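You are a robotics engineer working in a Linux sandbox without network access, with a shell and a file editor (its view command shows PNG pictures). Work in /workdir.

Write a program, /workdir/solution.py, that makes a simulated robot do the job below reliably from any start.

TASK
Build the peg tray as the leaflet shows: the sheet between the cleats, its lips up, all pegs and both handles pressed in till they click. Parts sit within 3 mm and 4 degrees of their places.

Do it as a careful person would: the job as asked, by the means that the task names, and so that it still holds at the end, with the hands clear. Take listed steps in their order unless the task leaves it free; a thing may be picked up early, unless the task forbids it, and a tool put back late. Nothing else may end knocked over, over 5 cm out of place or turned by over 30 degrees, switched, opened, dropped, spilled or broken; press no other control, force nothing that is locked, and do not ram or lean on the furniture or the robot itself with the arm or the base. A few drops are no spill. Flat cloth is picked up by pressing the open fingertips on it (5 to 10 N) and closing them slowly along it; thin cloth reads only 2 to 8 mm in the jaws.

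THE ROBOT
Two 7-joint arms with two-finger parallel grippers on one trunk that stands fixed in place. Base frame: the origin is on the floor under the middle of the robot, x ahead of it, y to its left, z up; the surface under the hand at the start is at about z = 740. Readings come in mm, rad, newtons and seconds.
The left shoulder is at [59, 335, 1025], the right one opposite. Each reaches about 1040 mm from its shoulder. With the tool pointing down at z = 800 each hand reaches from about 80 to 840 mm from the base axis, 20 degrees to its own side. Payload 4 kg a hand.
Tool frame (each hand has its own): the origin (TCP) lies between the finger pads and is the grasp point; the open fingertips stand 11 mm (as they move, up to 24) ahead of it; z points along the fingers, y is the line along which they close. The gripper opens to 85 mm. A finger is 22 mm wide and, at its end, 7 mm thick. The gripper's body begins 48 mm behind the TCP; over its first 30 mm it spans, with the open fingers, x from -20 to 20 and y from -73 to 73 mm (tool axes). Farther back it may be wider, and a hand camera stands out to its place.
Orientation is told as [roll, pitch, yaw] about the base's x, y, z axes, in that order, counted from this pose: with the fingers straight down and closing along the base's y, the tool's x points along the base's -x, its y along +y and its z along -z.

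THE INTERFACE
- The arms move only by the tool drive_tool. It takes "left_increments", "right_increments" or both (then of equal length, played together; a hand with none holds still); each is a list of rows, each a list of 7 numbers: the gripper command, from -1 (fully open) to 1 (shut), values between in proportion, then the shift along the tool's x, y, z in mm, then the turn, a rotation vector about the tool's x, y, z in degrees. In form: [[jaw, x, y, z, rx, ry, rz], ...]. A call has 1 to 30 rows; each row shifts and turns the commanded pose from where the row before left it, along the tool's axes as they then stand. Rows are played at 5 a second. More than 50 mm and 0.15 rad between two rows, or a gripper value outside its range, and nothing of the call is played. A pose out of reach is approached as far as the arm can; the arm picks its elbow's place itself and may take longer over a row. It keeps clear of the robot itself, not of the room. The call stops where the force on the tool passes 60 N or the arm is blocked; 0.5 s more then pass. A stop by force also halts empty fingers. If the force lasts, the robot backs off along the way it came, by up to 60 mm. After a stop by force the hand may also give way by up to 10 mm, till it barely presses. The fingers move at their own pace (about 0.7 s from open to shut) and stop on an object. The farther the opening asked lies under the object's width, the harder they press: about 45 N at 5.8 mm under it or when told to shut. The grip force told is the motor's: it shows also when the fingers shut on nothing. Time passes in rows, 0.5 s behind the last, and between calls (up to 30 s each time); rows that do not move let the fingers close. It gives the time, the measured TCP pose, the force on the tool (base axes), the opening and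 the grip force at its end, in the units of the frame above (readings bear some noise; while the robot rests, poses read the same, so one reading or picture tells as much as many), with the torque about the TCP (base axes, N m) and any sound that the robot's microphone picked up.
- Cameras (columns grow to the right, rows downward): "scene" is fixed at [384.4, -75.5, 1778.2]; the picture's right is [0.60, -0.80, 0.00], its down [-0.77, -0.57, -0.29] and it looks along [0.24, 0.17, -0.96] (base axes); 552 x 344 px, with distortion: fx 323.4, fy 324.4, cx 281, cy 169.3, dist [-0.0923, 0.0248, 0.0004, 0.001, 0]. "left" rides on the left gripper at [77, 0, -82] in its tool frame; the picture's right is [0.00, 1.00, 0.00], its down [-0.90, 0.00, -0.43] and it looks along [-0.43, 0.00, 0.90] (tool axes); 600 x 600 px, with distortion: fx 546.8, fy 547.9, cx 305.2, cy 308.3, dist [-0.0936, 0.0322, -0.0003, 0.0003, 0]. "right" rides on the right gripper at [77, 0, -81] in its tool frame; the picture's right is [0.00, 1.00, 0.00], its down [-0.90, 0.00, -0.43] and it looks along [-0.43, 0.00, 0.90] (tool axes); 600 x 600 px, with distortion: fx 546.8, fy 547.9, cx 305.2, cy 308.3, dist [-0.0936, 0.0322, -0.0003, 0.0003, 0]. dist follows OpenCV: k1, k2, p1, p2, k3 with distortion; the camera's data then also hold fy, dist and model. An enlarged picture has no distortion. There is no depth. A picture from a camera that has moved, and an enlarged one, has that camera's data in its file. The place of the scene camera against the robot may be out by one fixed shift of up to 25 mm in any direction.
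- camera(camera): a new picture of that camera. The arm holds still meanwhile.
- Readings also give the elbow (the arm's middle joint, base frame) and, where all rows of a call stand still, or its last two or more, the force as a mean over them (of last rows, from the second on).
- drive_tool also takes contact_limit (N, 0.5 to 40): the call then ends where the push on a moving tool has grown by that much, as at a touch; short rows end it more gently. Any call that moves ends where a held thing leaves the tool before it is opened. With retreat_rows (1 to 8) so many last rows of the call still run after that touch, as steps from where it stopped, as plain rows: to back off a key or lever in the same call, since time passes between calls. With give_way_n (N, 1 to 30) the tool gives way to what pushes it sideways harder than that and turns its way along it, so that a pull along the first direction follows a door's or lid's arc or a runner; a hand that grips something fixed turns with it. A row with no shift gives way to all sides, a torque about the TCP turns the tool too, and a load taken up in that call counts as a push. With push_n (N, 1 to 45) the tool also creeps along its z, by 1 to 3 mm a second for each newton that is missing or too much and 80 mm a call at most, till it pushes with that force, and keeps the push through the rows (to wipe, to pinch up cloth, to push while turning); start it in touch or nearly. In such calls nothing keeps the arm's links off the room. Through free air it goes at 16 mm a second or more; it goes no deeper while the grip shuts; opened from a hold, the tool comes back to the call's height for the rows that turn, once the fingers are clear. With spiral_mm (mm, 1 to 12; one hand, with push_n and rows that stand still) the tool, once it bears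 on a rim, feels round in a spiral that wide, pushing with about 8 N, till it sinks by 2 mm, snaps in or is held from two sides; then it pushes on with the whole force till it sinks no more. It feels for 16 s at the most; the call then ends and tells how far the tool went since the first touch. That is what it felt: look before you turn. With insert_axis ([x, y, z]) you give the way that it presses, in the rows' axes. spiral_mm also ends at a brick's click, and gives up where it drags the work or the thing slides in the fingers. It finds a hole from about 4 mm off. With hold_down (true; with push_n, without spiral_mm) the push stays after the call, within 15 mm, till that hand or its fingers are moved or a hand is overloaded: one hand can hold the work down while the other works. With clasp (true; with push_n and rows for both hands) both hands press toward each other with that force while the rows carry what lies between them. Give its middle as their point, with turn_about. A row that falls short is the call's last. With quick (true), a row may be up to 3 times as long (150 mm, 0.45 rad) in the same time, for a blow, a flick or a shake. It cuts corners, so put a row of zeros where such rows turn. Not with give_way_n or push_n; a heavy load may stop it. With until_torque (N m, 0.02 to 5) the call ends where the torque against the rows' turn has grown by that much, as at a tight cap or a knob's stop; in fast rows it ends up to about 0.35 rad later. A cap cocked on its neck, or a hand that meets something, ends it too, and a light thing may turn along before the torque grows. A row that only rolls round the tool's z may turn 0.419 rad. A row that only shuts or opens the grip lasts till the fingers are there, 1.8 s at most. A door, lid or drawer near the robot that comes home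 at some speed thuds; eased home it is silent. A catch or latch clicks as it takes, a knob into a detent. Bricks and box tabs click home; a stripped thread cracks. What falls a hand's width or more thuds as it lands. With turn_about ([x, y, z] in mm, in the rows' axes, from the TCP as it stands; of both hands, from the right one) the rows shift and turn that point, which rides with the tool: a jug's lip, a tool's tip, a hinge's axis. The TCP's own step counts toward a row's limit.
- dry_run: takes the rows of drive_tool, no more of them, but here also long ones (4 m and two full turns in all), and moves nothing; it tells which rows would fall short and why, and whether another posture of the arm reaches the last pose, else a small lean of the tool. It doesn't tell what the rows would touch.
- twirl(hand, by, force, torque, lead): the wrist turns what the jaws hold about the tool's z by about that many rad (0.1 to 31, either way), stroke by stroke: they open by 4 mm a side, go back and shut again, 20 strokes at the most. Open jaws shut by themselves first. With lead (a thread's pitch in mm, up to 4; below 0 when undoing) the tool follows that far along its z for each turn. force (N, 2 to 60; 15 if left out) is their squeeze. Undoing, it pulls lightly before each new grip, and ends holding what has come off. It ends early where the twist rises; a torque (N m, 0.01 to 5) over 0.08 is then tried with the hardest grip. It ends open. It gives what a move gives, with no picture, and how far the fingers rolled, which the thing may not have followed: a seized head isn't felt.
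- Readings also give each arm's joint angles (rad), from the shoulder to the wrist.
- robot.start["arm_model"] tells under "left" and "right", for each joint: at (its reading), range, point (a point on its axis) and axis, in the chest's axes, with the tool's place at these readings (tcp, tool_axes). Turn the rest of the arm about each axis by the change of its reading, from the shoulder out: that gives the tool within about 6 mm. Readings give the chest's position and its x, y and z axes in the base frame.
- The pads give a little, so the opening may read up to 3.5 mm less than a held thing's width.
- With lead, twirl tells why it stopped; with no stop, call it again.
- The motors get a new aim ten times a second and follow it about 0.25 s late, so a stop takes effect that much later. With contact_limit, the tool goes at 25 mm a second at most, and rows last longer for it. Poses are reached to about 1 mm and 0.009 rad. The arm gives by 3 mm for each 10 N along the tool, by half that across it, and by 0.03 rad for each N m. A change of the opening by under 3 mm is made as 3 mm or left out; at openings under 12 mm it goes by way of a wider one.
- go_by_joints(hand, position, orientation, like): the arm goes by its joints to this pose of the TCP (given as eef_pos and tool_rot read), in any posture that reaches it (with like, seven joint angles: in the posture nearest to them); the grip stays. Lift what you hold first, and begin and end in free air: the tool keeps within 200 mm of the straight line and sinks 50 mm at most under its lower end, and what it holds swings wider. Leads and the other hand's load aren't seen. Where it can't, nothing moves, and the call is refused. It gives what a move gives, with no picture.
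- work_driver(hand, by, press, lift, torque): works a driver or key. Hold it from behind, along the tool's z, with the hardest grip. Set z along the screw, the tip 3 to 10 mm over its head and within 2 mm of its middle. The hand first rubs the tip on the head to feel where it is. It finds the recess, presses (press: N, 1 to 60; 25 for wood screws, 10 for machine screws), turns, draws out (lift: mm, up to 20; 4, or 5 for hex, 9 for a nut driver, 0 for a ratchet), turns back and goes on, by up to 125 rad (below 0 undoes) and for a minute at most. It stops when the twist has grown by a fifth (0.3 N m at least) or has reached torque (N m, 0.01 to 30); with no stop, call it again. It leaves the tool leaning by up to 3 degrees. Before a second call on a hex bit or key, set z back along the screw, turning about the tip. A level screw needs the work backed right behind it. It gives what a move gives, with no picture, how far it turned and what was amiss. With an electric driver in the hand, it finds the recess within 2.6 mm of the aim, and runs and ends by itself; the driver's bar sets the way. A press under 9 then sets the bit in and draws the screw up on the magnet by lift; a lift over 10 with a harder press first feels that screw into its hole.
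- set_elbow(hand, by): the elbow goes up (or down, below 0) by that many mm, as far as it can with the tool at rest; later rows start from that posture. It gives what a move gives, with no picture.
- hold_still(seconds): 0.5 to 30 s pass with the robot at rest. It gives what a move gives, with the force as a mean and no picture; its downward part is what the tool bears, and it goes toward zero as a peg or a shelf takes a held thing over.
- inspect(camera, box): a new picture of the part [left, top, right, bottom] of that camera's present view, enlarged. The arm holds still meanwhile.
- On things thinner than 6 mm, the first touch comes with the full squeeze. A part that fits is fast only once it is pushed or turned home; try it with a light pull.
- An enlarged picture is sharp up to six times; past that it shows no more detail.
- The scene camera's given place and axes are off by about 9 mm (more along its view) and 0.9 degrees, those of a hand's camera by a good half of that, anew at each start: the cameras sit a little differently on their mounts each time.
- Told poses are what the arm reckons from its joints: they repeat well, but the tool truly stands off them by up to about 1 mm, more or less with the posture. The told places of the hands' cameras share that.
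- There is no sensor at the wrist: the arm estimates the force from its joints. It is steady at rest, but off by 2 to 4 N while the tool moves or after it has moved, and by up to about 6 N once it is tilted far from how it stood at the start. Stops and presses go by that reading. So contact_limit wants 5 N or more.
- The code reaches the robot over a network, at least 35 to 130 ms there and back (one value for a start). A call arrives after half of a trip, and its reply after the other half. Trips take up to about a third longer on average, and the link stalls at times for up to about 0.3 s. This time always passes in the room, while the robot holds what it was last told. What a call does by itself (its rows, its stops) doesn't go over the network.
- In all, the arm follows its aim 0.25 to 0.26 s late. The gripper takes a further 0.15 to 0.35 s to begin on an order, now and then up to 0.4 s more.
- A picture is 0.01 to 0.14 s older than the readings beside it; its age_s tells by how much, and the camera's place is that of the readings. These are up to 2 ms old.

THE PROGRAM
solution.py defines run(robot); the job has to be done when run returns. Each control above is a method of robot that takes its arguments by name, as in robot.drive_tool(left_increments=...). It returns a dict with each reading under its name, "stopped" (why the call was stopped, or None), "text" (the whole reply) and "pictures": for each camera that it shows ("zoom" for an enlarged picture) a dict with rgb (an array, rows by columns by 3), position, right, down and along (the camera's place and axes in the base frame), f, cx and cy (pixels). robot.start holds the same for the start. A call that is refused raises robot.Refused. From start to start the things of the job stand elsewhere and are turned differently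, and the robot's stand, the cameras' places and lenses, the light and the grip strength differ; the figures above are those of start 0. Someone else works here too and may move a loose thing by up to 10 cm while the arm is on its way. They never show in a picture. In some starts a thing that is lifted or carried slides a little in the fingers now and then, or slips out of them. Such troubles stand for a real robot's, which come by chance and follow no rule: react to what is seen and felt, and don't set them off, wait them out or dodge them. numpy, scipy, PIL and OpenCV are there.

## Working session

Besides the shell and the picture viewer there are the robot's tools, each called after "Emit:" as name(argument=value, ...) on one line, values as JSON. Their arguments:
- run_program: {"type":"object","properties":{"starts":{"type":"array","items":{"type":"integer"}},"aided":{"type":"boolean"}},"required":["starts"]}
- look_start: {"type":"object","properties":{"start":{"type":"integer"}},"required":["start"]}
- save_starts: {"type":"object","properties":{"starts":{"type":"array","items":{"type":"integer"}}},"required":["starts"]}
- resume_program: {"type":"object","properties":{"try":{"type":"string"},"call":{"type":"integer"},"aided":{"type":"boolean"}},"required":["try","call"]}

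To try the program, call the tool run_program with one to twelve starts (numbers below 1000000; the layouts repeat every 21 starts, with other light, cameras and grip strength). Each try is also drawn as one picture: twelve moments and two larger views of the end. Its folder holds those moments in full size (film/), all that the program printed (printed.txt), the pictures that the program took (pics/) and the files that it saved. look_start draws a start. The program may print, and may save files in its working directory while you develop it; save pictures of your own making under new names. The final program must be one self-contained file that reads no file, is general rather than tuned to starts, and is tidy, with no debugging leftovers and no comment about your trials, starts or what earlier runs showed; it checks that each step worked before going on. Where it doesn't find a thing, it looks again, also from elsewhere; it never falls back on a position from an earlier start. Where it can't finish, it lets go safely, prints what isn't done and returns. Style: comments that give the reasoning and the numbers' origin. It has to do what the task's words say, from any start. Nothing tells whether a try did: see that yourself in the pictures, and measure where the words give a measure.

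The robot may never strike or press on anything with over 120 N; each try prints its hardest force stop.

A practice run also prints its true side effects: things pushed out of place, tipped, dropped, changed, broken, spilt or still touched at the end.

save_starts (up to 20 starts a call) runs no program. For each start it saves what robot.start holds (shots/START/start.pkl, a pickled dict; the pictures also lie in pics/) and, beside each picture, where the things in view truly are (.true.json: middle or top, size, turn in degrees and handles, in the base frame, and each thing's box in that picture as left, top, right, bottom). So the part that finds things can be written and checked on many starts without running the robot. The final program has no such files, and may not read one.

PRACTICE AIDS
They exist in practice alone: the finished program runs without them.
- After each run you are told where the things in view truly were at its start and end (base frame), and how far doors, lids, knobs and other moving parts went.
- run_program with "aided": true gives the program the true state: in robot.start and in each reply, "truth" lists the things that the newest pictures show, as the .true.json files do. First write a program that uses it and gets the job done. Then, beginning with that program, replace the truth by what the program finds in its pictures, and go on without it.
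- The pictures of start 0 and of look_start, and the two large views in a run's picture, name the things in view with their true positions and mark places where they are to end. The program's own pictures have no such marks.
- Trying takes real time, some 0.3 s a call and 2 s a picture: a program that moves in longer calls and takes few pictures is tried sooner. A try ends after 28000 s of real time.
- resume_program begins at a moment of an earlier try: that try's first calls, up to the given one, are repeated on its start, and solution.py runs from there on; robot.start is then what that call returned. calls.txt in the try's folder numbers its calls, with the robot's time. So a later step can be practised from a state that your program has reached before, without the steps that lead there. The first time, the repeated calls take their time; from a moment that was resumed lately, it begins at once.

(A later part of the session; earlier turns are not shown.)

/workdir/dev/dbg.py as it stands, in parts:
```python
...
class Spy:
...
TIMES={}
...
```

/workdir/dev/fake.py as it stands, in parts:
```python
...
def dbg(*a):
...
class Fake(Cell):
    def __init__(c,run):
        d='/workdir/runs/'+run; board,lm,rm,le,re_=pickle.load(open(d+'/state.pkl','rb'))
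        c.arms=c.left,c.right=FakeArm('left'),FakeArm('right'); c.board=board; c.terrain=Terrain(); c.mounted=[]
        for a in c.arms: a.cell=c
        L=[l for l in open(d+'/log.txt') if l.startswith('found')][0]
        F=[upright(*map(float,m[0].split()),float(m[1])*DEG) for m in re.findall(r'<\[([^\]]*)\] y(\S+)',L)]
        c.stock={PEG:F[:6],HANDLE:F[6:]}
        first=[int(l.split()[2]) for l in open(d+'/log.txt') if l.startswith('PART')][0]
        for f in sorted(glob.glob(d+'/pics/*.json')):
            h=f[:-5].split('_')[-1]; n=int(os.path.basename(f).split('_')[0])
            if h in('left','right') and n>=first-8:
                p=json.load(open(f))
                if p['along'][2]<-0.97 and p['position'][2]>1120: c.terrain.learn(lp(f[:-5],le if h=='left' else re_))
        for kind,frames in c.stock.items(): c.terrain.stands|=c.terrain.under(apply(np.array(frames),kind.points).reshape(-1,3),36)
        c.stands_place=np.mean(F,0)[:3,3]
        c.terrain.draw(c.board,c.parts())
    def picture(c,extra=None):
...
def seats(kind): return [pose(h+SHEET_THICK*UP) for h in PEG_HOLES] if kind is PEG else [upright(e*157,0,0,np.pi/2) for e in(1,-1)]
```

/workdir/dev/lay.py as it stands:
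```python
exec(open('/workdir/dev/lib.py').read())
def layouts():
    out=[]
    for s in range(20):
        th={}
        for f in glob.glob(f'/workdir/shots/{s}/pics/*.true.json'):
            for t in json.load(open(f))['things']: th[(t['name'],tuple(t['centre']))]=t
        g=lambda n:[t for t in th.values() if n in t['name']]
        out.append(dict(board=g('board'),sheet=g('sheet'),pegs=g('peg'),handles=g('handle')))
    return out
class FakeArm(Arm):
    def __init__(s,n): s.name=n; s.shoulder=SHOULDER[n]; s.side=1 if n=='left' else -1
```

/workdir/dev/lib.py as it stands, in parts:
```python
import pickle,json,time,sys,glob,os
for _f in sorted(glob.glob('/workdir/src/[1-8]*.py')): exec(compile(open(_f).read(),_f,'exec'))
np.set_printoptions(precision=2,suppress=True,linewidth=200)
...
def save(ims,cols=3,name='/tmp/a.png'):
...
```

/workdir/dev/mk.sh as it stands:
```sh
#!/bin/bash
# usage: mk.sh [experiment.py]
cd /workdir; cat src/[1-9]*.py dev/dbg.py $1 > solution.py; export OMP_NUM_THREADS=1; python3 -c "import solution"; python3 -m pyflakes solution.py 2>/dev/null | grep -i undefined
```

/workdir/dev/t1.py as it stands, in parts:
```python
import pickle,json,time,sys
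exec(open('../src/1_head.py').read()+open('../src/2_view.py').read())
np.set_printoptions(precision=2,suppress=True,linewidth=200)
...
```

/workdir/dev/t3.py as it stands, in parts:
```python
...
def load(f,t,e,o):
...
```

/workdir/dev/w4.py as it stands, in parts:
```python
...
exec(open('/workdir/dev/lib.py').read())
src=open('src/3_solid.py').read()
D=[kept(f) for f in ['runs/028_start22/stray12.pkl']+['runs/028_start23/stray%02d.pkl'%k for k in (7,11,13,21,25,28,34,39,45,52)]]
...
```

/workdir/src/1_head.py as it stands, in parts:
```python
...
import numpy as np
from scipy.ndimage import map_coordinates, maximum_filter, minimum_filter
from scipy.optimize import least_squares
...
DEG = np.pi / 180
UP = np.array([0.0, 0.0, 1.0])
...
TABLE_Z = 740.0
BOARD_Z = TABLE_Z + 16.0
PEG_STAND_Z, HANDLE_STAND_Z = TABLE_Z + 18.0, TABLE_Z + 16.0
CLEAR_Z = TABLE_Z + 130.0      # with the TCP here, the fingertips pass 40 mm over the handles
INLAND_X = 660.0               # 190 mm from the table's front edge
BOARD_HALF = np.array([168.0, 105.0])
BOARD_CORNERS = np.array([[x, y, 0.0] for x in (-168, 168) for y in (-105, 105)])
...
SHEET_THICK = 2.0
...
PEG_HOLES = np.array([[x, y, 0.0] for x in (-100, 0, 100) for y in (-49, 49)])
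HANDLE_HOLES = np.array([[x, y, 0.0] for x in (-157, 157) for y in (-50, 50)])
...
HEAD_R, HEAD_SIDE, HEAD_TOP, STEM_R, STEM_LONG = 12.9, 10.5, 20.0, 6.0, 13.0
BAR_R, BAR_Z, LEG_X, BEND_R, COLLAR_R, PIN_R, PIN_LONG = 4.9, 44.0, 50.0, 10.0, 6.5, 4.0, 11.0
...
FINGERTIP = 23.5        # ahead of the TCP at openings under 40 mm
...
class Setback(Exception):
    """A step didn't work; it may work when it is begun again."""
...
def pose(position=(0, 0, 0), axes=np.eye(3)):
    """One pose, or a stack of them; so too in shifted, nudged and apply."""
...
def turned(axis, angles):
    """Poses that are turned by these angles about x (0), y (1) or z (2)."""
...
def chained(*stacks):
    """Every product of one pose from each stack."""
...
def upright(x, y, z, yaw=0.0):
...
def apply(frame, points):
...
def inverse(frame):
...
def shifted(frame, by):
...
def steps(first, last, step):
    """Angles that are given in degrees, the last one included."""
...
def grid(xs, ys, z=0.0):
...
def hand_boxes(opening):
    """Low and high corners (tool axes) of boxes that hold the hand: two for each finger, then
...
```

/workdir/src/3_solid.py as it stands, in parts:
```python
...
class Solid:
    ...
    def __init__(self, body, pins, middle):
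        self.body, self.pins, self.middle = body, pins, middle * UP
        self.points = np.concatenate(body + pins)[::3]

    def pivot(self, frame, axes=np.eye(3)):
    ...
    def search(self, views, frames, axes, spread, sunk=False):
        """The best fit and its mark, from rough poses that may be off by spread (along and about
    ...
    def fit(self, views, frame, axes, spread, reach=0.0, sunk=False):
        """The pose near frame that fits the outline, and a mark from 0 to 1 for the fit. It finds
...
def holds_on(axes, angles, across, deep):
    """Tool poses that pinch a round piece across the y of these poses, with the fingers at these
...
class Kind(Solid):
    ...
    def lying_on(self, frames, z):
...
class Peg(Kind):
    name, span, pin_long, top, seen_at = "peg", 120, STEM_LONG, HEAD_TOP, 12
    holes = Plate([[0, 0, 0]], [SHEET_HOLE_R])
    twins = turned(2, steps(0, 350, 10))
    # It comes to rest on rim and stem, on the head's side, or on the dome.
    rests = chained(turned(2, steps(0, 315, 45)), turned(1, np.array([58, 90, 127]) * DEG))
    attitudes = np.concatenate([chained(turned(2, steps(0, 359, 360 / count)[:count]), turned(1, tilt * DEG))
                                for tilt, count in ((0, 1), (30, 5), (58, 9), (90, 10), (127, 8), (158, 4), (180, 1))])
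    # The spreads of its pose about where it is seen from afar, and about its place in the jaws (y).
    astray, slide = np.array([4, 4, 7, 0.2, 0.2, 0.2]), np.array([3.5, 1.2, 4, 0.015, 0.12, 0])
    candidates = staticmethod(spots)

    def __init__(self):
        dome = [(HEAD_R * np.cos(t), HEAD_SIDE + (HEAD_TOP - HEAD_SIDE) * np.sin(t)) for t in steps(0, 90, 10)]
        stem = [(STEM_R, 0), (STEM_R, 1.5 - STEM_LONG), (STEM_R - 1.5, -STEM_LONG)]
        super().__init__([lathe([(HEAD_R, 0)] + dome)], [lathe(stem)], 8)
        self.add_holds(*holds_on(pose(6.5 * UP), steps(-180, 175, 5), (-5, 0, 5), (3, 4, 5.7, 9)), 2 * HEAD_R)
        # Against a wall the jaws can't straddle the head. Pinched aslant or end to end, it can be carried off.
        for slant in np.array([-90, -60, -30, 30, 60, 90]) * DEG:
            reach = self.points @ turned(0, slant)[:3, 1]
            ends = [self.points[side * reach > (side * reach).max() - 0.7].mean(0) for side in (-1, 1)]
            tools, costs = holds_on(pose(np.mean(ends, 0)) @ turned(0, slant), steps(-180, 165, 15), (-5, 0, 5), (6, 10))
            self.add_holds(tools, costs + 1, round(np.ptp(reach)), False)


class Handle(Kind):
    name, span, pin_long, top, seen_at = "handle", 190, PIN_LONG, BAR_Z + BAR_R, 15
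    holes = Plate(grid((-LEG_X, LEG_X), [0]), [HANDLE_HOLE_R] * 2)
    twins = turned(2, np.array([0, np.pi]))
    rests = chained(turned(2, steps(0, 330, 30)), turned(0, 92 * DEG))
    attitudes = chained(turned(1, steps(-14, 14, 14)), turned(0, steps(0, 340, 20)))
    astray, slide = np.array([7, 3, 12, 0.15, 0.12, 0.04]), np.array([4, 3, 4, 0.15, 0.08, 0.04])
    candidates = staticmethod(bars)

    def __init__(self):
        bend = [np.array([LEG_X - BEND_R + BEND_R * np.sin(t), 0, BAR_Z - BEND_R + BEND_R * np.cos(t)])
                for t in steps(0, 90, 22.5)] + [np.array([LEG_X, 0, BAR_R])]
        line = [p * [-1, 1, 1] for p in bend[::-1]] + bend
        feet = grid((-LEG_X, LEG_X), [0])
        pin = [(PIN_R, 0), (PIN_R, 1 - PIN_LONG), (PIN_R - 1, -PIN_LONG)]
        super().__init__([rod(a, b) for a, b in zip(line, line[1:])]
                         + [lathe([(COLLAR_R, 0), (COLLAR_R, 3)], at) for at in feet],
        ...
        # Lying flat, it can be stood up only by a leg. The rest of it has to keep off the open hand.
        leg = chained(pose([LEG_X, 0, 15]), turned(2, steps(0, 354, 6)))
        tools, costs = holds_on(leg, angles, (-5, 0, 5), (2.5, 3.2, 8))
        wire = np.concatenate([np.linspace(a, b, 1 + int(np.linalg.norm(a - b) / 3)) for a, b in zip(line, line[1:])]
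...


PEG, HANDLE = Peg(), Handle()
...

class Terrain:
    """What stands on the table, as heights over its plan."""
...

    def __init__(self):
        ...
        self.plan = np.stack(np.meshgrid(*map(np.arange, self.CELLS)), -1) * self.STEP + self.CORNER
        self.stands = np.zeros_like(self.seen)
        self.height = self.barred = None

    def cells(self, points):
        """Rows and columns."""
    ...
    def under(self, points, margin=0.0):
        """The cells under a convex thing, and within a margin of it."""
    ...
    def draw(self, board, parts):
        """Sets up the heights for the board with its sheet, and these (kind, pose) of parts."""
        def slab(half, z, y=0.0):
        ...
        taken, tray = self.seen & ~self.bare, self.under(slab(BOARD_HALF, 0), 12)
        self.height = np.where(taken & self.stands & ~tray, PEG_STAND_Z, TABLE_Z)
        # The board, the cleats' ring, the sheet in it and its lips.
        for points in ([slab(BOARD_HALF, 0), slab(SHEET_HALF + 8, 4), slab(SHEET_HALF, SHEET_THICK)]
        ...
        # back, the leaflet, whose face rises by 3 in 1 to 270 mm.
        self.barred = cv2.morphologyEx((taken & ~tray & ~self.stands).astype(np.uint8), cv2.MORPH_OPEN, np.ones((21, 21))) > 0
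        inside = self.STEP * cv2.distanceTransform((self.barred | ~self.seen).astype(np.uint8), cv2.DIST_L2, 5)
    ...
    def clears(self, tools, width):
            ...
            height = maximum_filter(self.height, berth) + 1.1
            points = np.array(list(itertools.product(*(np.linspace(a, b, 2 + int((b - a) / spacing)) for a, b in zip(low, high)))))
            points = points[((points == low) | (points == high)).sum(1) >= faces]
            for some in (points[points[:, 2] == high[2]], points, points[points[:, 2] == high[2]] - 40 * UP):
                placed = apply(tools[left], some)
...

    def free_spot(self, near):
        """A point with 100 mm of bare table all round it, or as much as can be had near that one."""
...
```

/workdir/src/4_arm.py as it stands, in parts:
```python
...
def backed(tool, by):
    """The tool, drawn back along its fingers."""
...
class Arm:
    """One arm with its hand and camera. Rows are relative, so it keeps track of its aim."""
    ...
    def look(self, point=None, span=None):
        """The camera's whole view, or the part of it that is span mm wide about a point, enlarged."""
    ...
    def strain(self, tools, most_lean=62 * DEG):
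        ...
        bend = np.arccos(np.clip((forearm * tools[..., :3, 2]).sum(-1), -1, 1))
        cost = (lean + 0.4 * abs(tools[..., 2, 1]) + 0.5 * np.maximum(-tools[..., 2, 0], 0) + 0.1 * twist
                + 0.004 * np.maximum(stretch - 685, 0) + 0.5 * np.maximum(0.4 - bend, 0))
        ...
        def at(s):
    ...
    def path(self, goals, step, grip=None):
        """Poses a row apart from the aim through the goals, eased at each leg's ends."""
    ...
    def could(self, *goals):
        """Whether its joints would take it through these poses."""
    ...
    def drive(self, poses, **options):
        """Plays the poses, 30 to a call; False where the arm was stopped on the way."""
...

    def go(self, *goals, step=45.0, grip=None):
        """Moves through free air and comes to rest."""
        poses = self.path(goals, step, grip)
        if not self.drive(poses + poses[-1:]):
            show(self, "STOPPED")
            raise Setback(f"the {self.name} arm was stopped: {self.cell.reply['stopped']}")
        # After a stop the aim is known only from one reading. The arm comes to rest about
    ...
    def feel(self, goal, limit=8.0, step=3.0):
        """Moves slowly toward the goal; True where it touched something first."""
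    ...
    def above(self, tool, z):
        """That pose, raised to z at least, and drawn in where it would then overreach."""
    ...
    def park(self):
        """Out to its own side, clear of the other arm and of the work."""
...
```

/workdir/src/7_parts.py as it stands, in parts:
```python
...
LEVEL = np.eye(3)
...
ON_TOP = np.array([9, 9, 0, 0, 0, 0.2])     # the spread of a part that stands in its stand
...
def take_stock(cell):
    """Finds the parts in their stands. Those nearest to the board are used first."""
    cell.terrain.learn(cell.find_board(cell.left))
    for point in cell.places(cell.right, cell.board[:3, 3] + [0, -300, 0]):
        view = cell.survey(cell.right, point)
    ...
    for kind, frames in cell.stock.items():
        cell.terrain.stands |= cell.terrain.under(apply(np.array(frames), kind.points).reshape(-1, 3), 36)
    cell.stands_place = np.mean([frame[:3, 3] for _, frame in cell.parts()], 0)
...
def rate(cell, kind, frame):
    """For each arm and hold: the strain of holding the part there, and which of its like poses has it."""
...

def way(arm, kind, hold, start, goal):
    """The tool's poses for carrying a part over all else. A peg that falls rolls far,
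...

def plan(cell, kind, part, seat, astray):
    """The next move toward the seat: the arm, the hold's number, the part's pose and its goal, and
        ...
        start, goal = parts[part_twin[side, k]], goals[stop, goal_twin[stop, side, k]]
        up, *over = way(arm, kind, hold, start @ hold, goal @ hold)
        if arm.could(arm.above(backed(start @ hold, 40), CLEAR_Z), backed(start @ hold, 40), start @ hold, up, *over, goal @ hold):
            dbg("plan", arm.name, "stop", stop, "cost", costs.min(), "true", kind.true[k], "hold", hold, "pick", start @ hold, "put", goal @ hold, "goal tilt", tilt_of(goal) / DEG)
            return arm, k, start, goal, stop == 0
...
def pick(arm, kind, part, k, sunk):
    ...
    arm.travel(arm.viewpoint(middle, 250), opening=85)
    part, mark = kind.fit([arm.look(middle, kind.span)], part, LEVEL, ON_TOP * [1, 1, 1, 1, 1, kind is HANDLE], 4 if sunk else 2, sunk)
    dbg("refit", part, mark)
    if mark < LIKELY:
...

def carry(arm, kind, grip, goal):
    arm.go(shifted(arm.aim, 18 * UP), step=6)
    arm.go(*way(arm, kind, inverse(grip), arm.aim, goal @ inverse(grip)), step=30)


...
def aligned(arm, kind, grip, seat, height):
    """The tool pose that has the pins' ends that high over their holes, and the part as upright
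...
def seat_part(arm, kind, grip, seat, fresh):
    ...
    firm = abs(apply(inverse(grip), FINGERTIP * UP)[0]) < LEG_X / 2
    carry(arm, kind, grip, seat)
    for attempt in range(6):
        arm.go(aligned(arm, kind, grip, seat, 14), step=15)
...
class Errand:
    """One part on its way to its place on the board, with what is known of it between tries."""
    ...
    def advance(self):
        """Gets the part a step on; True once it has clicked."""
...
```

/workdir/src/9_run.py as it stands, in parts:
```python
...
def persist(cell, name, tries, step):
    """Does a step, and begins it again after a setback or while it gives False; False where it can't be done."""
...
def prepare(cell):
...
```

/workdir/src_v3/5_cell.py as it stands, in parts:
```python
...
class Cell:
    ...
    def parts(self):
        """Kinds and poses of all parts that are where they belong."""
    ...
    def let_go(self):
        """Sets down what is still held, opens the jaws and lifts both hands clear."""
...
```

View /tmp/a.png

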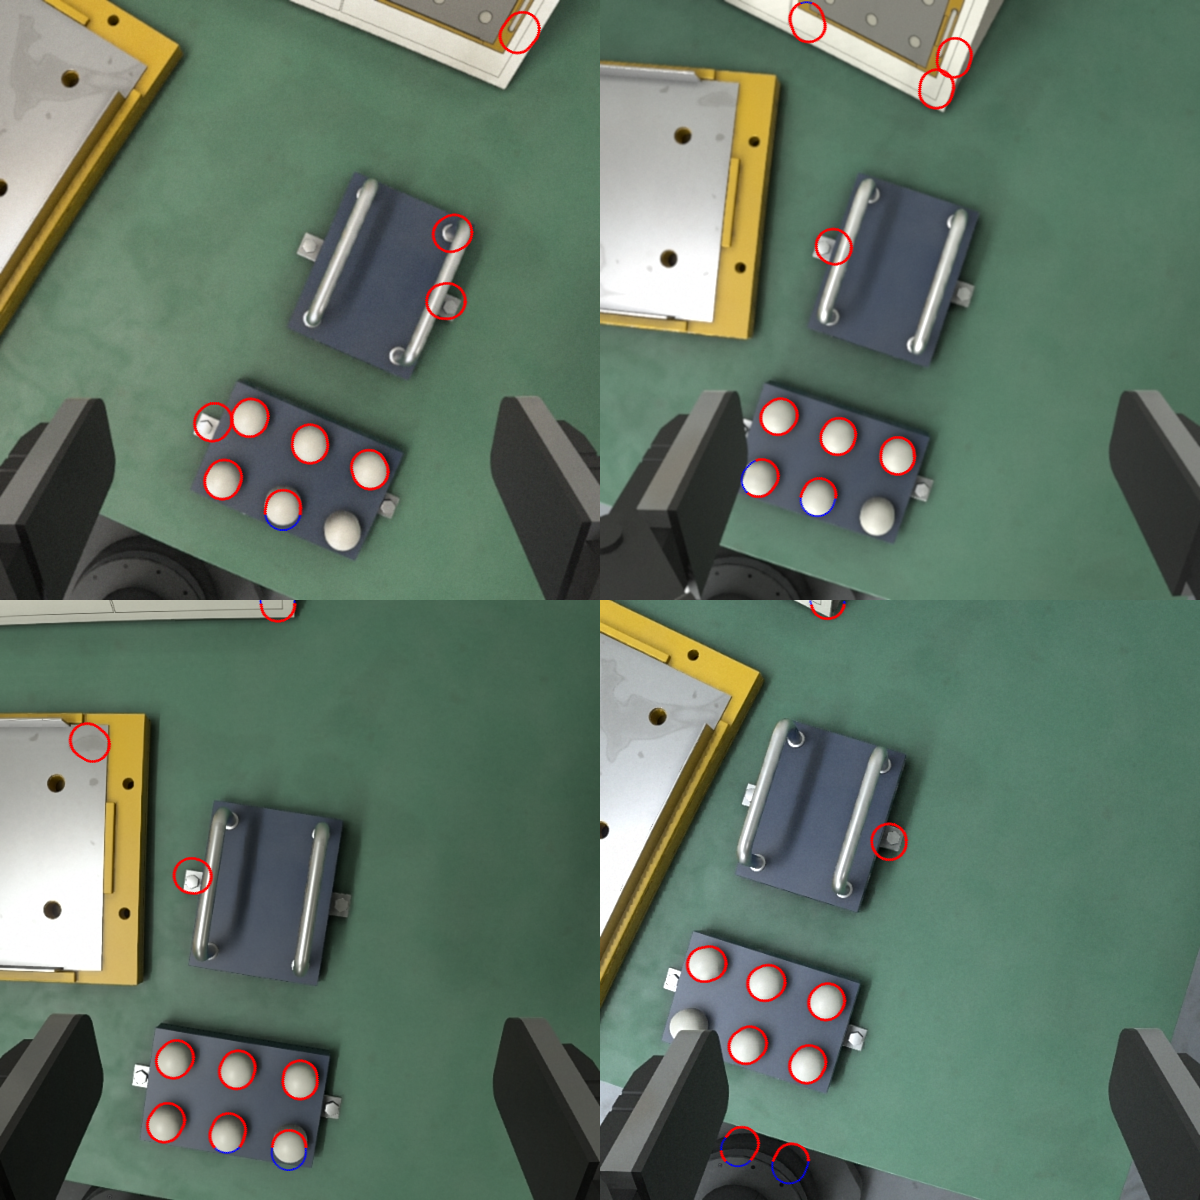

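```bash
cd /workdir; export OMP_NUM_THREADS=1 OPENBLAS_NUM_THREADS=1; cp -r src src_v4; python3 - <<'E'
def sub(p,*pairs):
    p='/workdir/src/'+p; s=open(p).read()
    for a,b in pairs:
        assert s.count(a)==1,(p,a,s.count(a)); s=s.replace(a,b)
    open(p,'w').write(s)
sub('1_head.py',("PEG_STAND_Z, HANDLE_STAND_Z = TABLE_Z + 18.0, TABLE_Z + 16.0","PEG_STAND_Z, HANDLE_STAND_Z, LUG_Z = TABLE_Z + 18.0, TABLE_Z + 16.0, TABLE_Z + 8.0"),
 ("INLAND_X = 660.0               # 190 mm from the table's front edge\n","INLAND_X = 680.0               # 210 mm from the table's front edge\n"))
sub('3_solid.py',
 ('name, span, pin_long, top, seen_at = "peg", 120, STEM_LONG, HEAD_TOP, 12','name, span, pin_long, top, seen_at, stand_z = "peg", 120, STEM_LONG, HEAD_TOP, 12, PEG_STAND_Z'),
 ('name, span, pin_long, top, seen_at = "handle", 190, PIN_LONG, BAR_Z + BAR_R, 15','name, span, pin_long, top, seen_at, stand_z = "handle", 190, PIN_LONG, BAR_Z + BAR_R, 15, HANDLE_STAND_Z'),
 ("for slant in np.array([-90, -60, -30, 30, 60, 90]) * DEG:","for slant in np.r_[steps(-90, -15, 15), steps(15, 90, 15)]:"),
 ("steps(-180, 165, 15), (-5, 0, 5), (6, 10))","steps(-180, 165, 15), (-5, 0, 5), (3.5, 9))"),
 ("holds_on(leg, angles, (-5, 0, 5), (2.5, 3.2, 8))","holds_on(leg, angles, (-6.5, 0, 6.5), (1.8, 3.2, 8))"),
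 ("self.stands = np.zeros_like(self.seen)","self.stands = np.zeros(self.seen.shape)     # about each stand, the height of its top"),
 ("""        self.height = np.where(taken & self.stands & ~tray, PEG_STAND_Z, TABLE_Z)
""","""        stands = binary_closing(taken & (self.stands > 0) & ~tray, np.ones((5, 5)))
        blocks = binary_dilation(binary_opening(stands, np.ones((13, 13))))     # a lug is 16 mm wide
        self.height = np.where(stands, np.where(blocks, self.stands, LUG_Z), TABLE_Z)
"""),
 ("self.barred = cv2.morphologyEx((taken & ~tray & ~self.stands).astype(np.uint8), cv2.MORPH_OPEN, np.ones((21, 21))) > 0","self.barred = binary_opening(taken & ~tray & (self.stands == 0), np.ones((21, 21)))"),
 ('''    def free_spot(self, near):''','''    def lifts(self, tools, points):
        """How far each of these poses has to be raised for the points (tool axes) to pass 7 mm
        over all that lies within 12 mm of them."""
        placed = apply(tools, points)
        return (maximum_filter(self.height, 13)[self.cells(placed)] + 7 - placed[..., 2]).max(1).clip(0)

    def free_spot(self, near):'''),
 ("""            points = np.array(list(itertools.product(*(np.linspace(a, b, 2 + int((b - a) / spacing)) for a, b in zip(low, high)))))
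            points = points[((points == low) | (points == high)).sum(1) >= faces]
""","""            points = box_points(low, high, spacing, faces)
"""),
 ("class Terrain:",'''def box_points(low, high, spacing, faces=1):
    """Points on a box's faces, or only on its edges, where two faces meet."""
    points = np.array(list(itertools.product(*(np.linspace(a, b, 2 + int((b - a) / spacing)) for a, b in zip(low, high)))))
    return points[((points == low) | (points == high)).sum(1) >= faces]


class Terrain:'''),
 ("""        self.points = np.concatenate(body + pins)[::3]
""","""        self.points = np.concatenate(body + pins)[::3]
"""))
sub('1_head.py',("from scipy.ndimage import map_coordinates, maximum_filter, minimum_filter","from scipy.ndimage import binary_closing, binary_dilation, binary_opening\nfrom scipy.ndimage import map_coordinates, maximum_filter, minimum_filter"))
s=open('/workdir/src/7_parts.py').read()
a=s.index("def way("); b=s.index("def plan(")
s=s[:a]+s[b:]
open('/workdir/src/7_parts.py','w').write(s)
sub('7_parts.py',
 ("cell.board[:3, 3] + [0, -300, 0]):","cell.board[:3, 3] + [-50, -300, 0]):"),
 ("cell.terrain.stands |= cell.terrain.under(apply(np.array(frames), kind.points).reshape(-1, 3), 36)","cell.terrain.stands[cell.terrain.under(apply(np.array(frames), kind.points).reshape(-1, 3), 36)] = kind.stand_z"),
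 ("""        up, *over = way(arm, kind, hold, start @ hold, goal @ hold)
        if arm.could(arm.above(backed(start @ hold, 40), CLEAR_Z), backed(start @ hold, 40), start @ hold, up, *over, goal @ hold):
""","""        take, put = start @ hold, goal @ hold
        if arm.could(arm.above(backed(take, 40), CLEAR_Z), backed(take, 40), take,
                     shifted(take, 45 * UP), shifted(put, 45 * UP), put):
"""),
 ("""    part, mark = kind.fit([arm.look(middle, kind.span)], part, LEVEL, ON_TOP * [1, 1, 1, 1, 1, kind is HANDLE], 4 if sunk else 2, sunk)
""","""    spread = ON_TOP * [1, 1, 1, 1, 1, kind is HANDLE] * (0.3 if sunk else 0.15)
    part, mark = kind.search([arm.look(middle, kind.span)], [part] * 5, LEVEL, spread, sunk)
"""),
 ("""def carry(arm, kind, grip, goal):
    arm.go(shifted(arm.aim, 18 * UP), step=6)
    arm.go(*way(arm, kind, inverse(grip), arm.aim, goal @ inverse(grip)), step=30)
""",'''def carry(arm, kind, grip, tool):
    """Takes the held part to that tool pose, or as near over it as is safe. It goes slowly and
    only as high as the things on its way ask: a part that falls far bounces off the table."""
    arm.go(shifted(arm.aim, (kind.pin_long + 5) * UP), step=6)
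    poses = np.array([arm.aim] + arm.path([tool], 15))
    hand = np.concatenate([box_points(*box, 16) for box in hand_boxes(arm.opening)])
    lifts = arm.cell.terrain.lifts(poses, np.r_[hand, apply(grip, kind.points[::5])])
    # It climbs a row ahead of need and by 6 mm a row, for the arm rounds off its corners.
    rows = np.arange(len(poses))
    lifts = (lifts - 6 * (abs(rows[:, None] - rows) - 1).clip(0)).max(1)
    dbg("lifts", np.round(lifts).astype(int))
    poses = [arm.above(at, at[2, 3] + lift) for at, lift in zip(poses, lifts)]
    arm.play(arm.path(poses[:1], 10) + poses)
'''),
 ("""    carry(arm, kind, grip, goal)
    arm.go(shifted(goal @ inverse(grip), 22 * UP), step=15)
    arm.feel(shifted(arm.aim, -28 * UP), 6, 2)
""","""    above = shifted(goal @ inverse(grip), 18 * UP)
    carry(arm, kind, grip, above)
    arm.go(above, step=15)
    arm.feel(shifted(arm.aim, -24 * UP), 6, 2)
"""),
 ("    carry(arm, kind, grip, seat)\n","    carry(arm, kind, grip, aligned(arm, kind, grip, seat, 14))\n"))
sub('4_arm.py',('''    def go(self, *goals, step=45.0, grip=None):
        """Moves through free air and comes to rest."""
        poses = self.path(goals, step, grip)
''','''    def go(self, *goals, step=45.0, grip=None):
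        self.play(self.path(goals, step, grip))

    def play(self, poses):
        """Moves through free air and comes to rest."""
'''))
E
sed -i 's/c.terrain.stands|=c.terrain.under(apply(np.array(frames),kind.points).reshape(-1,3),36)/c.terrain.stands[c.terrain.under(apply(np.array(frames),kind.points).reshape(-1,3),36)]=kind.stand_z/' dev/fake.py
cat > /tmp/x.py <<'E'
exec(open('/workdir/dev/fake.py').read())
print(len(PEG.holds),len(HANDLE.holds))
ims=[]
for run,f in (('030_start0','stray01'),('030_start3','stray32'),('030_start7','stray20')):
    c=Fake(run); d=pickle.load(open(f'/workdir/runs/{run}/{f}.pkl','rb')); kind=PEG if d['kind']=='peg' else HANDLE; part=d['frame']
    c.stock[kind].pop(0); c.terrain.draw(c.board,c.parts())
    part=shifted(part,max(TABLE_Z-apply(part,kind.points)[:,2].min(),0)*UP)
    ims.append(cv2.resize(c.picture(apply(part,kind.points))[150:350,350:650],None,fx=2,fy=2,interpolation=0))
    t=time.time(); taken=rate(c,kind,part)[0]; print(run,'taken',np.isfinite(taken).sum(1),np.isfinite(taken[:,kind.true]).sum(1),time.time()-t)
    for s in seats(kind)[:2]:
        print(' seat',(c.board@s)[:3,3],np.isfinite(rate(c,kind,c.board@s)[0]).sum(1)); t=time.time()
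        try: plan(c,kind,part,c.board@s,True)
        except Setback as e: print(' ',e)
        print(time.time()-t)
save(ims,3)
E
python3 /tmp/x.py
```

```text
2592 21363
030_start0 taken [7 6] [0 0] 0.24330806732177734
 seat [692.55  75.07 758.  ] [45 20]
plan left stop 10 cost 5.58 true False hold <[-14.8   7.6  12. ] y26.9 t69.3> pick <[599.4  -8.5 769.1] y87.1 t25.0> put <[677.6 515.5 771.5] y-176.9 t11.5> goal tilt 58.00
23.728270530700684
 seat [600.84 109.61 758.  ] [45 45]
plan left stop 10 cost 5.55 true False hold <[-14.8   7.6  12. ] y26.9 t69.3> pick <[599.4  -8.5 769.1] y87.1 t25.0> put <[677.6 515.5 771.5] y-176.9 t11.5> goal tilt 58.00
22.1251437664032
030_start3 taken [80 84] [80 84] 0.06747293472290039
 seat [538.85 269.57 756.  ] [4551 3169]
plan right stop 23 cost 7.60 true True hold <[50.  20.3 15. ] y-90.0 t90.0> pick <[617.5  -2.6 766.4] y88.4 t2.4> put <[ 691.4 -311.2  766.4] y-150.0 t2.0> goal tilt 92.00
2.2749252319335938
 seat [848.66 218.45 756.  ] [2673  363]
  it can't be reached
1.776625633239746
030_start7 taken [31 30] [31 30] 0.08156180381774902
 seat [548.76 295.28 756.  ] [4604 2084]
plan right stop 23 cost 7.61 true True hold <[ 50.  -20.3  15. ] y90.0 t90.0> pick <[694.5 -32.1 782.2] y-85.3 t1.1> put <[ 641.4 -172.5  766.4] y-150.0 t2.0> goal tilt 92.00
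2.77742338180542
 seat [847.96 200.01 756.  ] [2676  550]
  it can't be reached
1.864926815032959
```

View /tmp/a.png

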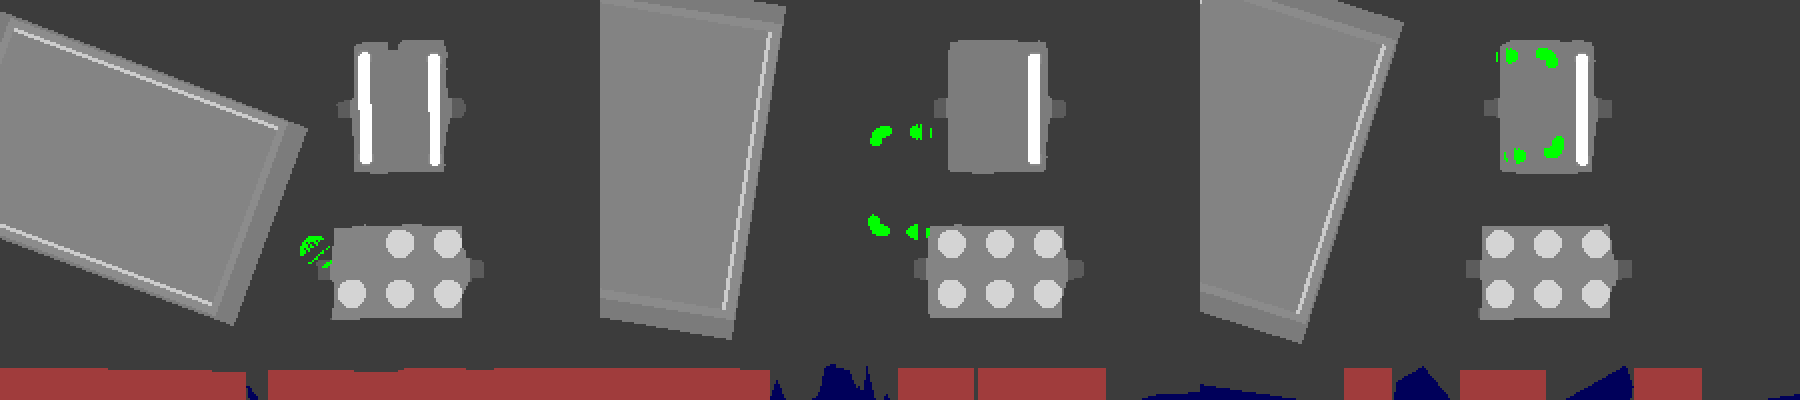

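```bash
cd /workdir; export OMP_NUM_THREADS=1 OPENBLAS_NUM_THREADS=1; cat > /tmp/x.py <<'E'
exec(open('/workdir/dev/fake.py').read())
c=Fake('030_start3'); kind=HANDLE
H=kind.holds; leg=abs(apply(H,FINGERTIP*UP[None])[:,0,0])>35
flat=leg&(abs(H[:,0,1])>0.99)
def desc(k):
    h=H[k]; p=apply(inverse(h),[50,0,15])
    return (int(round(np.arccos(-h[2,2])/DEG)),'camup' if h[2,0]>0 else 'camdown','fy%+d'%np.sign(h[1,2]),round(p[0]*np.sign(h[2,0]),1),round(FINGERTIP-p[2],1))
import collections
for s in seats(kind):
    r=rate(c,kind,c.board@s)[0]
    print('seat',sorted(collections.Counter(desc(k)[:2] for k in np.flatnonzero(np.isfinite(r).any(0)&flat)).items()))
spot=c.terrain.free_spot([680,-260]); print(spot)
ok=np.zeros(len(H),bool)
for st in kind.lying_on(pose(spot)@kind.rests,TABLE_Z): ok|=np.isfinite(rate(c,kind,st)[0]).any(0)
print(sorted(set(desc(k)[:2]+desc(k)[3:] for k in np.flatnonzero(ok&flat))))
E
python3 /tmp/x.py | sed 's/np.float64//g'
```

```text
seat [((36, 'camdown'), 11), ((36, 'camup'), 18), ((42, 'camdown'), 9), ((42, 'camup'), 11), ((48, 'camdown'), 8), ((48, 'camup'), 8), ((54, 'camdown'), 2), ((54, 'camup'), 11), ((60, 'camup'), 20)]
seat [((36, 'camup'), 4), ((42, 'camup'), 12), ((48, 'camup'), 7), ((54, 'camup'), 10), ((60, 'camup'), 18)]
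[ 680. -260.  740.]
[(36, 'camdown', (6.5), (1.8)), (42, 'camdown', (6.5), (1.8)), (48, 'camdown', (6.5), (1.8)), (54, 'camdown', (6.5), (1.8)), (54, 'camup', (6.5), (1.8)), (60, 'camdown', (6.5), (1.8)), (60, 'camup', (6.5), (1.8)), (66, 'camdown', (6.5), (1.8)), (66, 'camup', (6.5), (1.8)), (78, 'camdown', (-0.0), (1.8)), (78, 'camup', (0.0), (1.8)), (84, 'camdown', (-6.5), (1.8)), (84, 'camdown', (0.0), (1.8)), (84, 'camdown', (-0.0), (3.2)), (84, 'camup', (-6.5), (1.8)), (84, 'camup', (0.0), (1.8)), (84, 'camup', (0.0), (3.2)), (90, 'camdown', (-6.5), (1.8)), (90, 'camdown', (-6.5), (3.2)), (90, 'camdown', (-0.0), (1.8)), (90, 'camdown', (-0.0), (3.2)), (90, 'camup', (-6.5), (1.8)), (90, 'camup', (-6.5), (3.2)), (90, 'camup', (-0.0), (1.8)), (90, 'camup', (0.0), (3.2)), (96, 'camdown', (-6.5), (1.8)), (96, 'camdown', (-6.5), (3.2)), (96, 'camdown', (-0.0), (1.8)), (96, 'camdown', (0.0), (3.2)), (96, 'camup', (-6.5), (1.8)), (96, 'camup', (-6.5), (3.2)), (96, 'camup', (0.0), (1.8)), (96, 'camup', (0.0), (3.2)), (102, 'camdown', (-6.5), (1.8)), (102, 'camdown', (-6.5), (3.2)), (102, 'camdown', (0.0), (1.8)), (102, 'camup', (-6.5), (1.8)), (102, 'camup', (-6.5), (3.2)), (102, 'camup', (-0.0), (1.8)), (108, 'camdown', (-6.5), (1.8)), (108, 'camdown', (-6.5), (3.2)), (108, 'camup', (-6.5), (1.8)), (108, 'camup', (-6.5), (3.2)), (114, 'camdown', (-6.5), (1.8)), (114, 'camdown', (-6.5), (3.2)), (114, 'camup', (-6.5), (1.8)), (114, 'camup', (-6.5), (3.2)), (120, 'camdown', (-6.5), (1.8)), (120, 'camdown', (-6.5), (3.2)), (120, 'camup', (-6.5), (1.8)), (120, 'camup', (-6.5), (3.2)), (126, 'camdown', (-6.5), (1.8)), (126, 'camup', (-6.5), (1.8)), (132, 'camdown', (-6.5), (1.8)), (132, 'camup', (-6.5), (1.8)), (138, 'camup', (-6.5), (1.8)), (144, 'camup', (-6.5), (1.8))]
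```

```bash
cd /workdir; export OMP_NUM_THREADS=1 OPENBLAS_NUM_THREADS=1; python3 - <<'E'
p='/workdir/src/3_solid.py'; s=open(p).read()
a="leg = chained(pose([LEG_X, 0, 15]), turned(2, steps(0, 354, 6)))"
assert a in s
s=s.replace(a,"leg = chained(pose([[LEG_X, 0, 15], [LEG_X, 0, 20]]), turned(2, steps(0, 354, 6)))")
open(p,'w').write(s)
E
cat > dev/cov.py <<'E'
exec(open('/workdir/dev/fake.py').read())
VERBOSE=False
c=Fake('030_start3'); L=layouts(); kind=HANDLE; print(len(HANDLE.holds))
t=c.terrain; t.seen[:]=True; t.bare[:]=t.plan[...,0]>470; t.stands[:]=0
def setup(l):
    b=l['board'][0]; c.board=upright(*b['centre'][:2],BOARD_Z,b['yaw']*DEG)
    pm=np.mean([p['centre'] for p in l['pegs']],0); hm=np.mean([p['centre'] for p in l['handles']],0)
    t.bare[:]=(t.plan[...,0]>470)&(t.plan[...,0]<930); t.stands[:]=0
    for m,half,z in((pm,(46,64),758),(hm,(65,47),756)):
        t.bare&=~t.under(m+grid((-half[0],half[0]),(-half[1],half[1]))); t.bare&=~t.under(m+grid((-8,8),(-half[1]-16,half[1]+16)))
        t.stands[t.under(m+grid((-half[0],half[0]),(-half[1],half[1])),20)]=z
    c.stands_place=(3*pm+hm)/4
    return pm,hm
if __name__=='__main__':
  for n,l in list(enumerate(L))[int(sys.argv[1])::2]:
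    pm,hm=setup(l)
    c.stock={PEG:[],HANDLE:[upright(hm[0],hm[1]-35,756)]}; c.mounted=[(PEG,s) for s in seats(PEG)]; t.draw(c.board,c.parts())
    part=kind.lying_on(pose([650,-330,0])@kind.rests[:1],TABLE_Z)[0]; out=[]
    for s in seats(kind):
        try:
            q=part; o=[]
            for _ in range(4):
                arm,k,a,q,last=plan(c,kind,q,c.board@s,True); o.append('%s%.0f/%.0f'%(arm.name[0],*[np.arccos(-(f@kind.holds[k])[2,2])/DEG for f in(a,q)]))
                if last: break
            out.append(o)
        except Setback as e: out.append('FAIL')
        out.append((c.board@s)[:2,3].round())
    print(n,out,flush=True)
E
(python3 dev/cov.py 0 > /tmp/o0 & python3 dev/cov.py 1 > /tmp/o1; wait); sort -n /tmp/o0 /tmp/o1 | sed 's/array//g'
```

```text
0 [['r32/60'], ([628.,  39.]), ['r2/2', 'l56/36'], ([736., 335.])]
1 [['r32/60'], ([673.,  39.]), ['r2/2', 'l56/36'], ([629., 349.])]
2 ['FAIL', ([862., 184.]), ['r32/60'], ([548., 178.])]
3 [['r32/60'], ([538., 271.]), 'FAIL', ([848., 217.])]
4 [['r32/60'], ([644., -26.]), ['r56/36'], ([694., 284.])]
5 ['FAIL', ([828., 141.]), ['r32/60'], ([514., 151.])]
6 [['r2/2', 'l56/36'], ([550., 264.]), 'FAIL', ([808.,  84.])]
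7 ['FAIL', ([847., 198.]), ['r32/60'], ([549., 296.])]
8 ['FAIL', ([884., 114.]), ['r32/60'], ([592., 232.])]
9 [['r32/60'], ([664.,  40.]), ['r2/2', 'l56/36'], ([614., 350.])]
10 [['l46/46', 'l56/36'], ([837., 153.]), ['r32/60'], ([527.,  99.])]
11 [['l46/46', 'l56/36'], ([895., 197.]), ['r32/60'], ([591., 115.])]
12 [['r32/60'], ([706.,  98.]), ['r2/2', 'l56/36'], ([716., 412.])]
13 [['r2/2', 'l56/36'], ([686., 333.]), ['r38/54'], ([752.,  25.])]
14 ['FAIL', ([850., 199.]), ['r32/60'], ([538., 161.])]
15 [['r2/2', 'l56/36'], ([718., 223.]), ['r44/44', 'l56/36'], ([756., -89.])]
16 ['FAIL', ([855., 267.]), ['r32/60'], ([543., 229.])]
17 ['FAIL', ([841., 135.]), ['r32/60'], ([531., 189.])]
18 [['r2/2', 'l56/36'], ([728., 350.]), ['r32/60'], ([626.,  54.])]
19 [['r2/2', 'l56/36'], ([789.,  51.]), ['r2/2', 'l56/36'], ([637., 325.])]
30052
30052
```

```bash
cd /workdir; export OMP_NUM_THREADS=1 OPENBLAS_NUM_THREADS=1; sed -i 's/pose(\[\[LEG_X, 0, 15\], \[LEG_X, 0, 20\]\])/pose([LEG_X, 0, 22])/' src/3_solid.py; (python3 dev/cov.py 0 > /tmp/o0 & python3 dev/cov.py 1 > /tmp/o1; wait); sort -n /tmp/o0 /tmp/o1 | sed 's/array//g'
```

```text
0 [['r32/60'], ([628.,  39.]), ['r38/54'], ([736., 335.])]
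1 [['r32/60'], ([673.,  39.]), ['r38/54'], ([629., 349.])]
2 [['r38/54'], ([862., 184.]), ['r32/60'], ([548., 178.])]
3 [['r32/60'], ([538., 271.]), ['r2/2', 'l38/54'], ([848., 217.])]
4 [['r32/60'], ([644., -26.]), ['r38/54'], ([694., 284.])]
5 [['r38/54'], ([828., 141.]), ['r32/60'], ([514., 151.])]
6 [['r2/2', 'l50/42'], ([550., 264.]), ['r2/2', 'l38/54'], ([808.,  84.])]
7 [['r2/2', 'l38/54'], ([847., 198.]), ['r32/60'], ([549., 296.])]
8 [['l46/46', 'l38/54'], ([884., 114.]), ['r32/60'], ([592., 232.])]
9 [['r32/60'], ([664.,  40.]), ['r38/54'], ([614., 350.])]
10 [['r38/54'], ([837., 153.]), ['r32/60'], ([527.,  99.])]
11 [['l46/46', 'l38/54'], ([895., 197.]), ['r32/60'], ([591., 115.])]
12 [['r32/60'], ([706.,  98.]), ['r2/2', 'l50/42'], ([716., 412.])]
13 [['r2/2', 'l50/42'], ([686., 333.]), ['r38/54'], ([752.,  25.])]
14 [['r38/54'], ([850., 199.]), ['r32/60'], ([538., 161.])]
15 [['r38/54'], ([718., 223.]), ['r44/44', 'l38/54'], ([756., -89.])]
16 [['r2/2', 'l38/54'], ([855., 267.]), ['r32/60'], ([543., 229.])]
17 [['r38/54'], ([841., 135.]), ['r32/60'], ([531., 189.])]
18 [['r38/54'], ([728., 350.]), ['r32/60'], ([626.,  54.])]
19 [['r2/2', 'l38/54'], ([789.,  51.]), ['r2/2', 'l50/42'], ([637., 325.])]
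22844
22844
```

```bash
cd /workdir; export OMP_NUM_THREADS=1 OPENBLAS_NUM_THREADS=1; sed -i 's/cost = (lean + 0.4 \* abs(tools/cost = (lean + lean ** 2 \/ 2 + 0.4 * abs(tools/' src/4_arm.py
cat > dev/induce.py <<'E'

# induced drops for practice: the part is let fall somewhere on its way
TODO=[False]; real_carry=carry; real_play=Arm.play; CHANCE=[None]
def carry(arm, kind, grip, tool):
    if not TODO[0]: return real_carry(arm, kind, grip, tool)
    TODO[0]=False; calls=[0]
    def play(poses):
        calls[0]+=1
        if calls[0]==1: return real_play(arm,poses)
        del arm.play
        n=int(CHANCE[0].integers(0,max(len(poses)-3,1))); first=max(n-20,0)
        arm.drive(poses[:first]); rows=arm.rows(poses[first:n+4])
        for r in rows[n-first:]: r[0]=1-2*(arm.opening+8)/85
        arm.cell.reply=arm.robot.drive_tool(**{arm.name+'_increments':rows}); arm.holding=False
        dbg('INDUCED',kind.name,n,len(poses),poses[n+1]@grip); TODO.append((poses[n+1]@grip)[:3,3])
        raise Setback('induced')
    arm.play=play
    real_carry(arm,kind,grip,tool)
def all_places():
    return [(PEG, pose(hole + SHEET_THICK * UP)) for hole in PEG_HOLES]+[(HANDLE, upright(end * HANDLE_HOLES[-1, 0], 0, 0, np.pi / 2)) for end in CHANCE[0].permutation([1, -1])]
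def seed(robot): CHANCE[0]=np.random.default_rng(int(abs(robot.start['left_eef_pos'][0]*1000+robot.start['pictures']['left']['rgb'].sum()))%100000)
E
cat dev/induce.py - > dev/e9.py <<'E'
def run(robot):
    robot = Spy(robot); cell = Cell(robot); seed(robot)
    if not (prepare(cell) and persist(cell, "finding the parts", 2, lambda: take_stock(cell))): return
    for number,(kind,place) in enumerate(all_places()):
        TODO[0]=True; dbg("PART", number, cell.robot.n, cell.reply["time_s"])
        try: Errand(cell,kind,place).advance()
        except Setback as e:
            dbg('SETBACK',e); cell.let_go()
        for arm in cell.arms: arm.park()
        robot.hold_still(seconds=6)
        robot.camera(camera='scene')
        dbg('LIE',[(t['name'][-3:],*map(int,t['centre']),t['tilt']) for t in robot.last_truth if t['tilt']>3 and ('peg' in t['name'] or 'handle' in t['name'])])
    import time; dbg("DONE", cell.reply["time_s"], TIMES, time.process_time())
E
dev/mk.sh dev/e9.py
```

```text
(no output)
```

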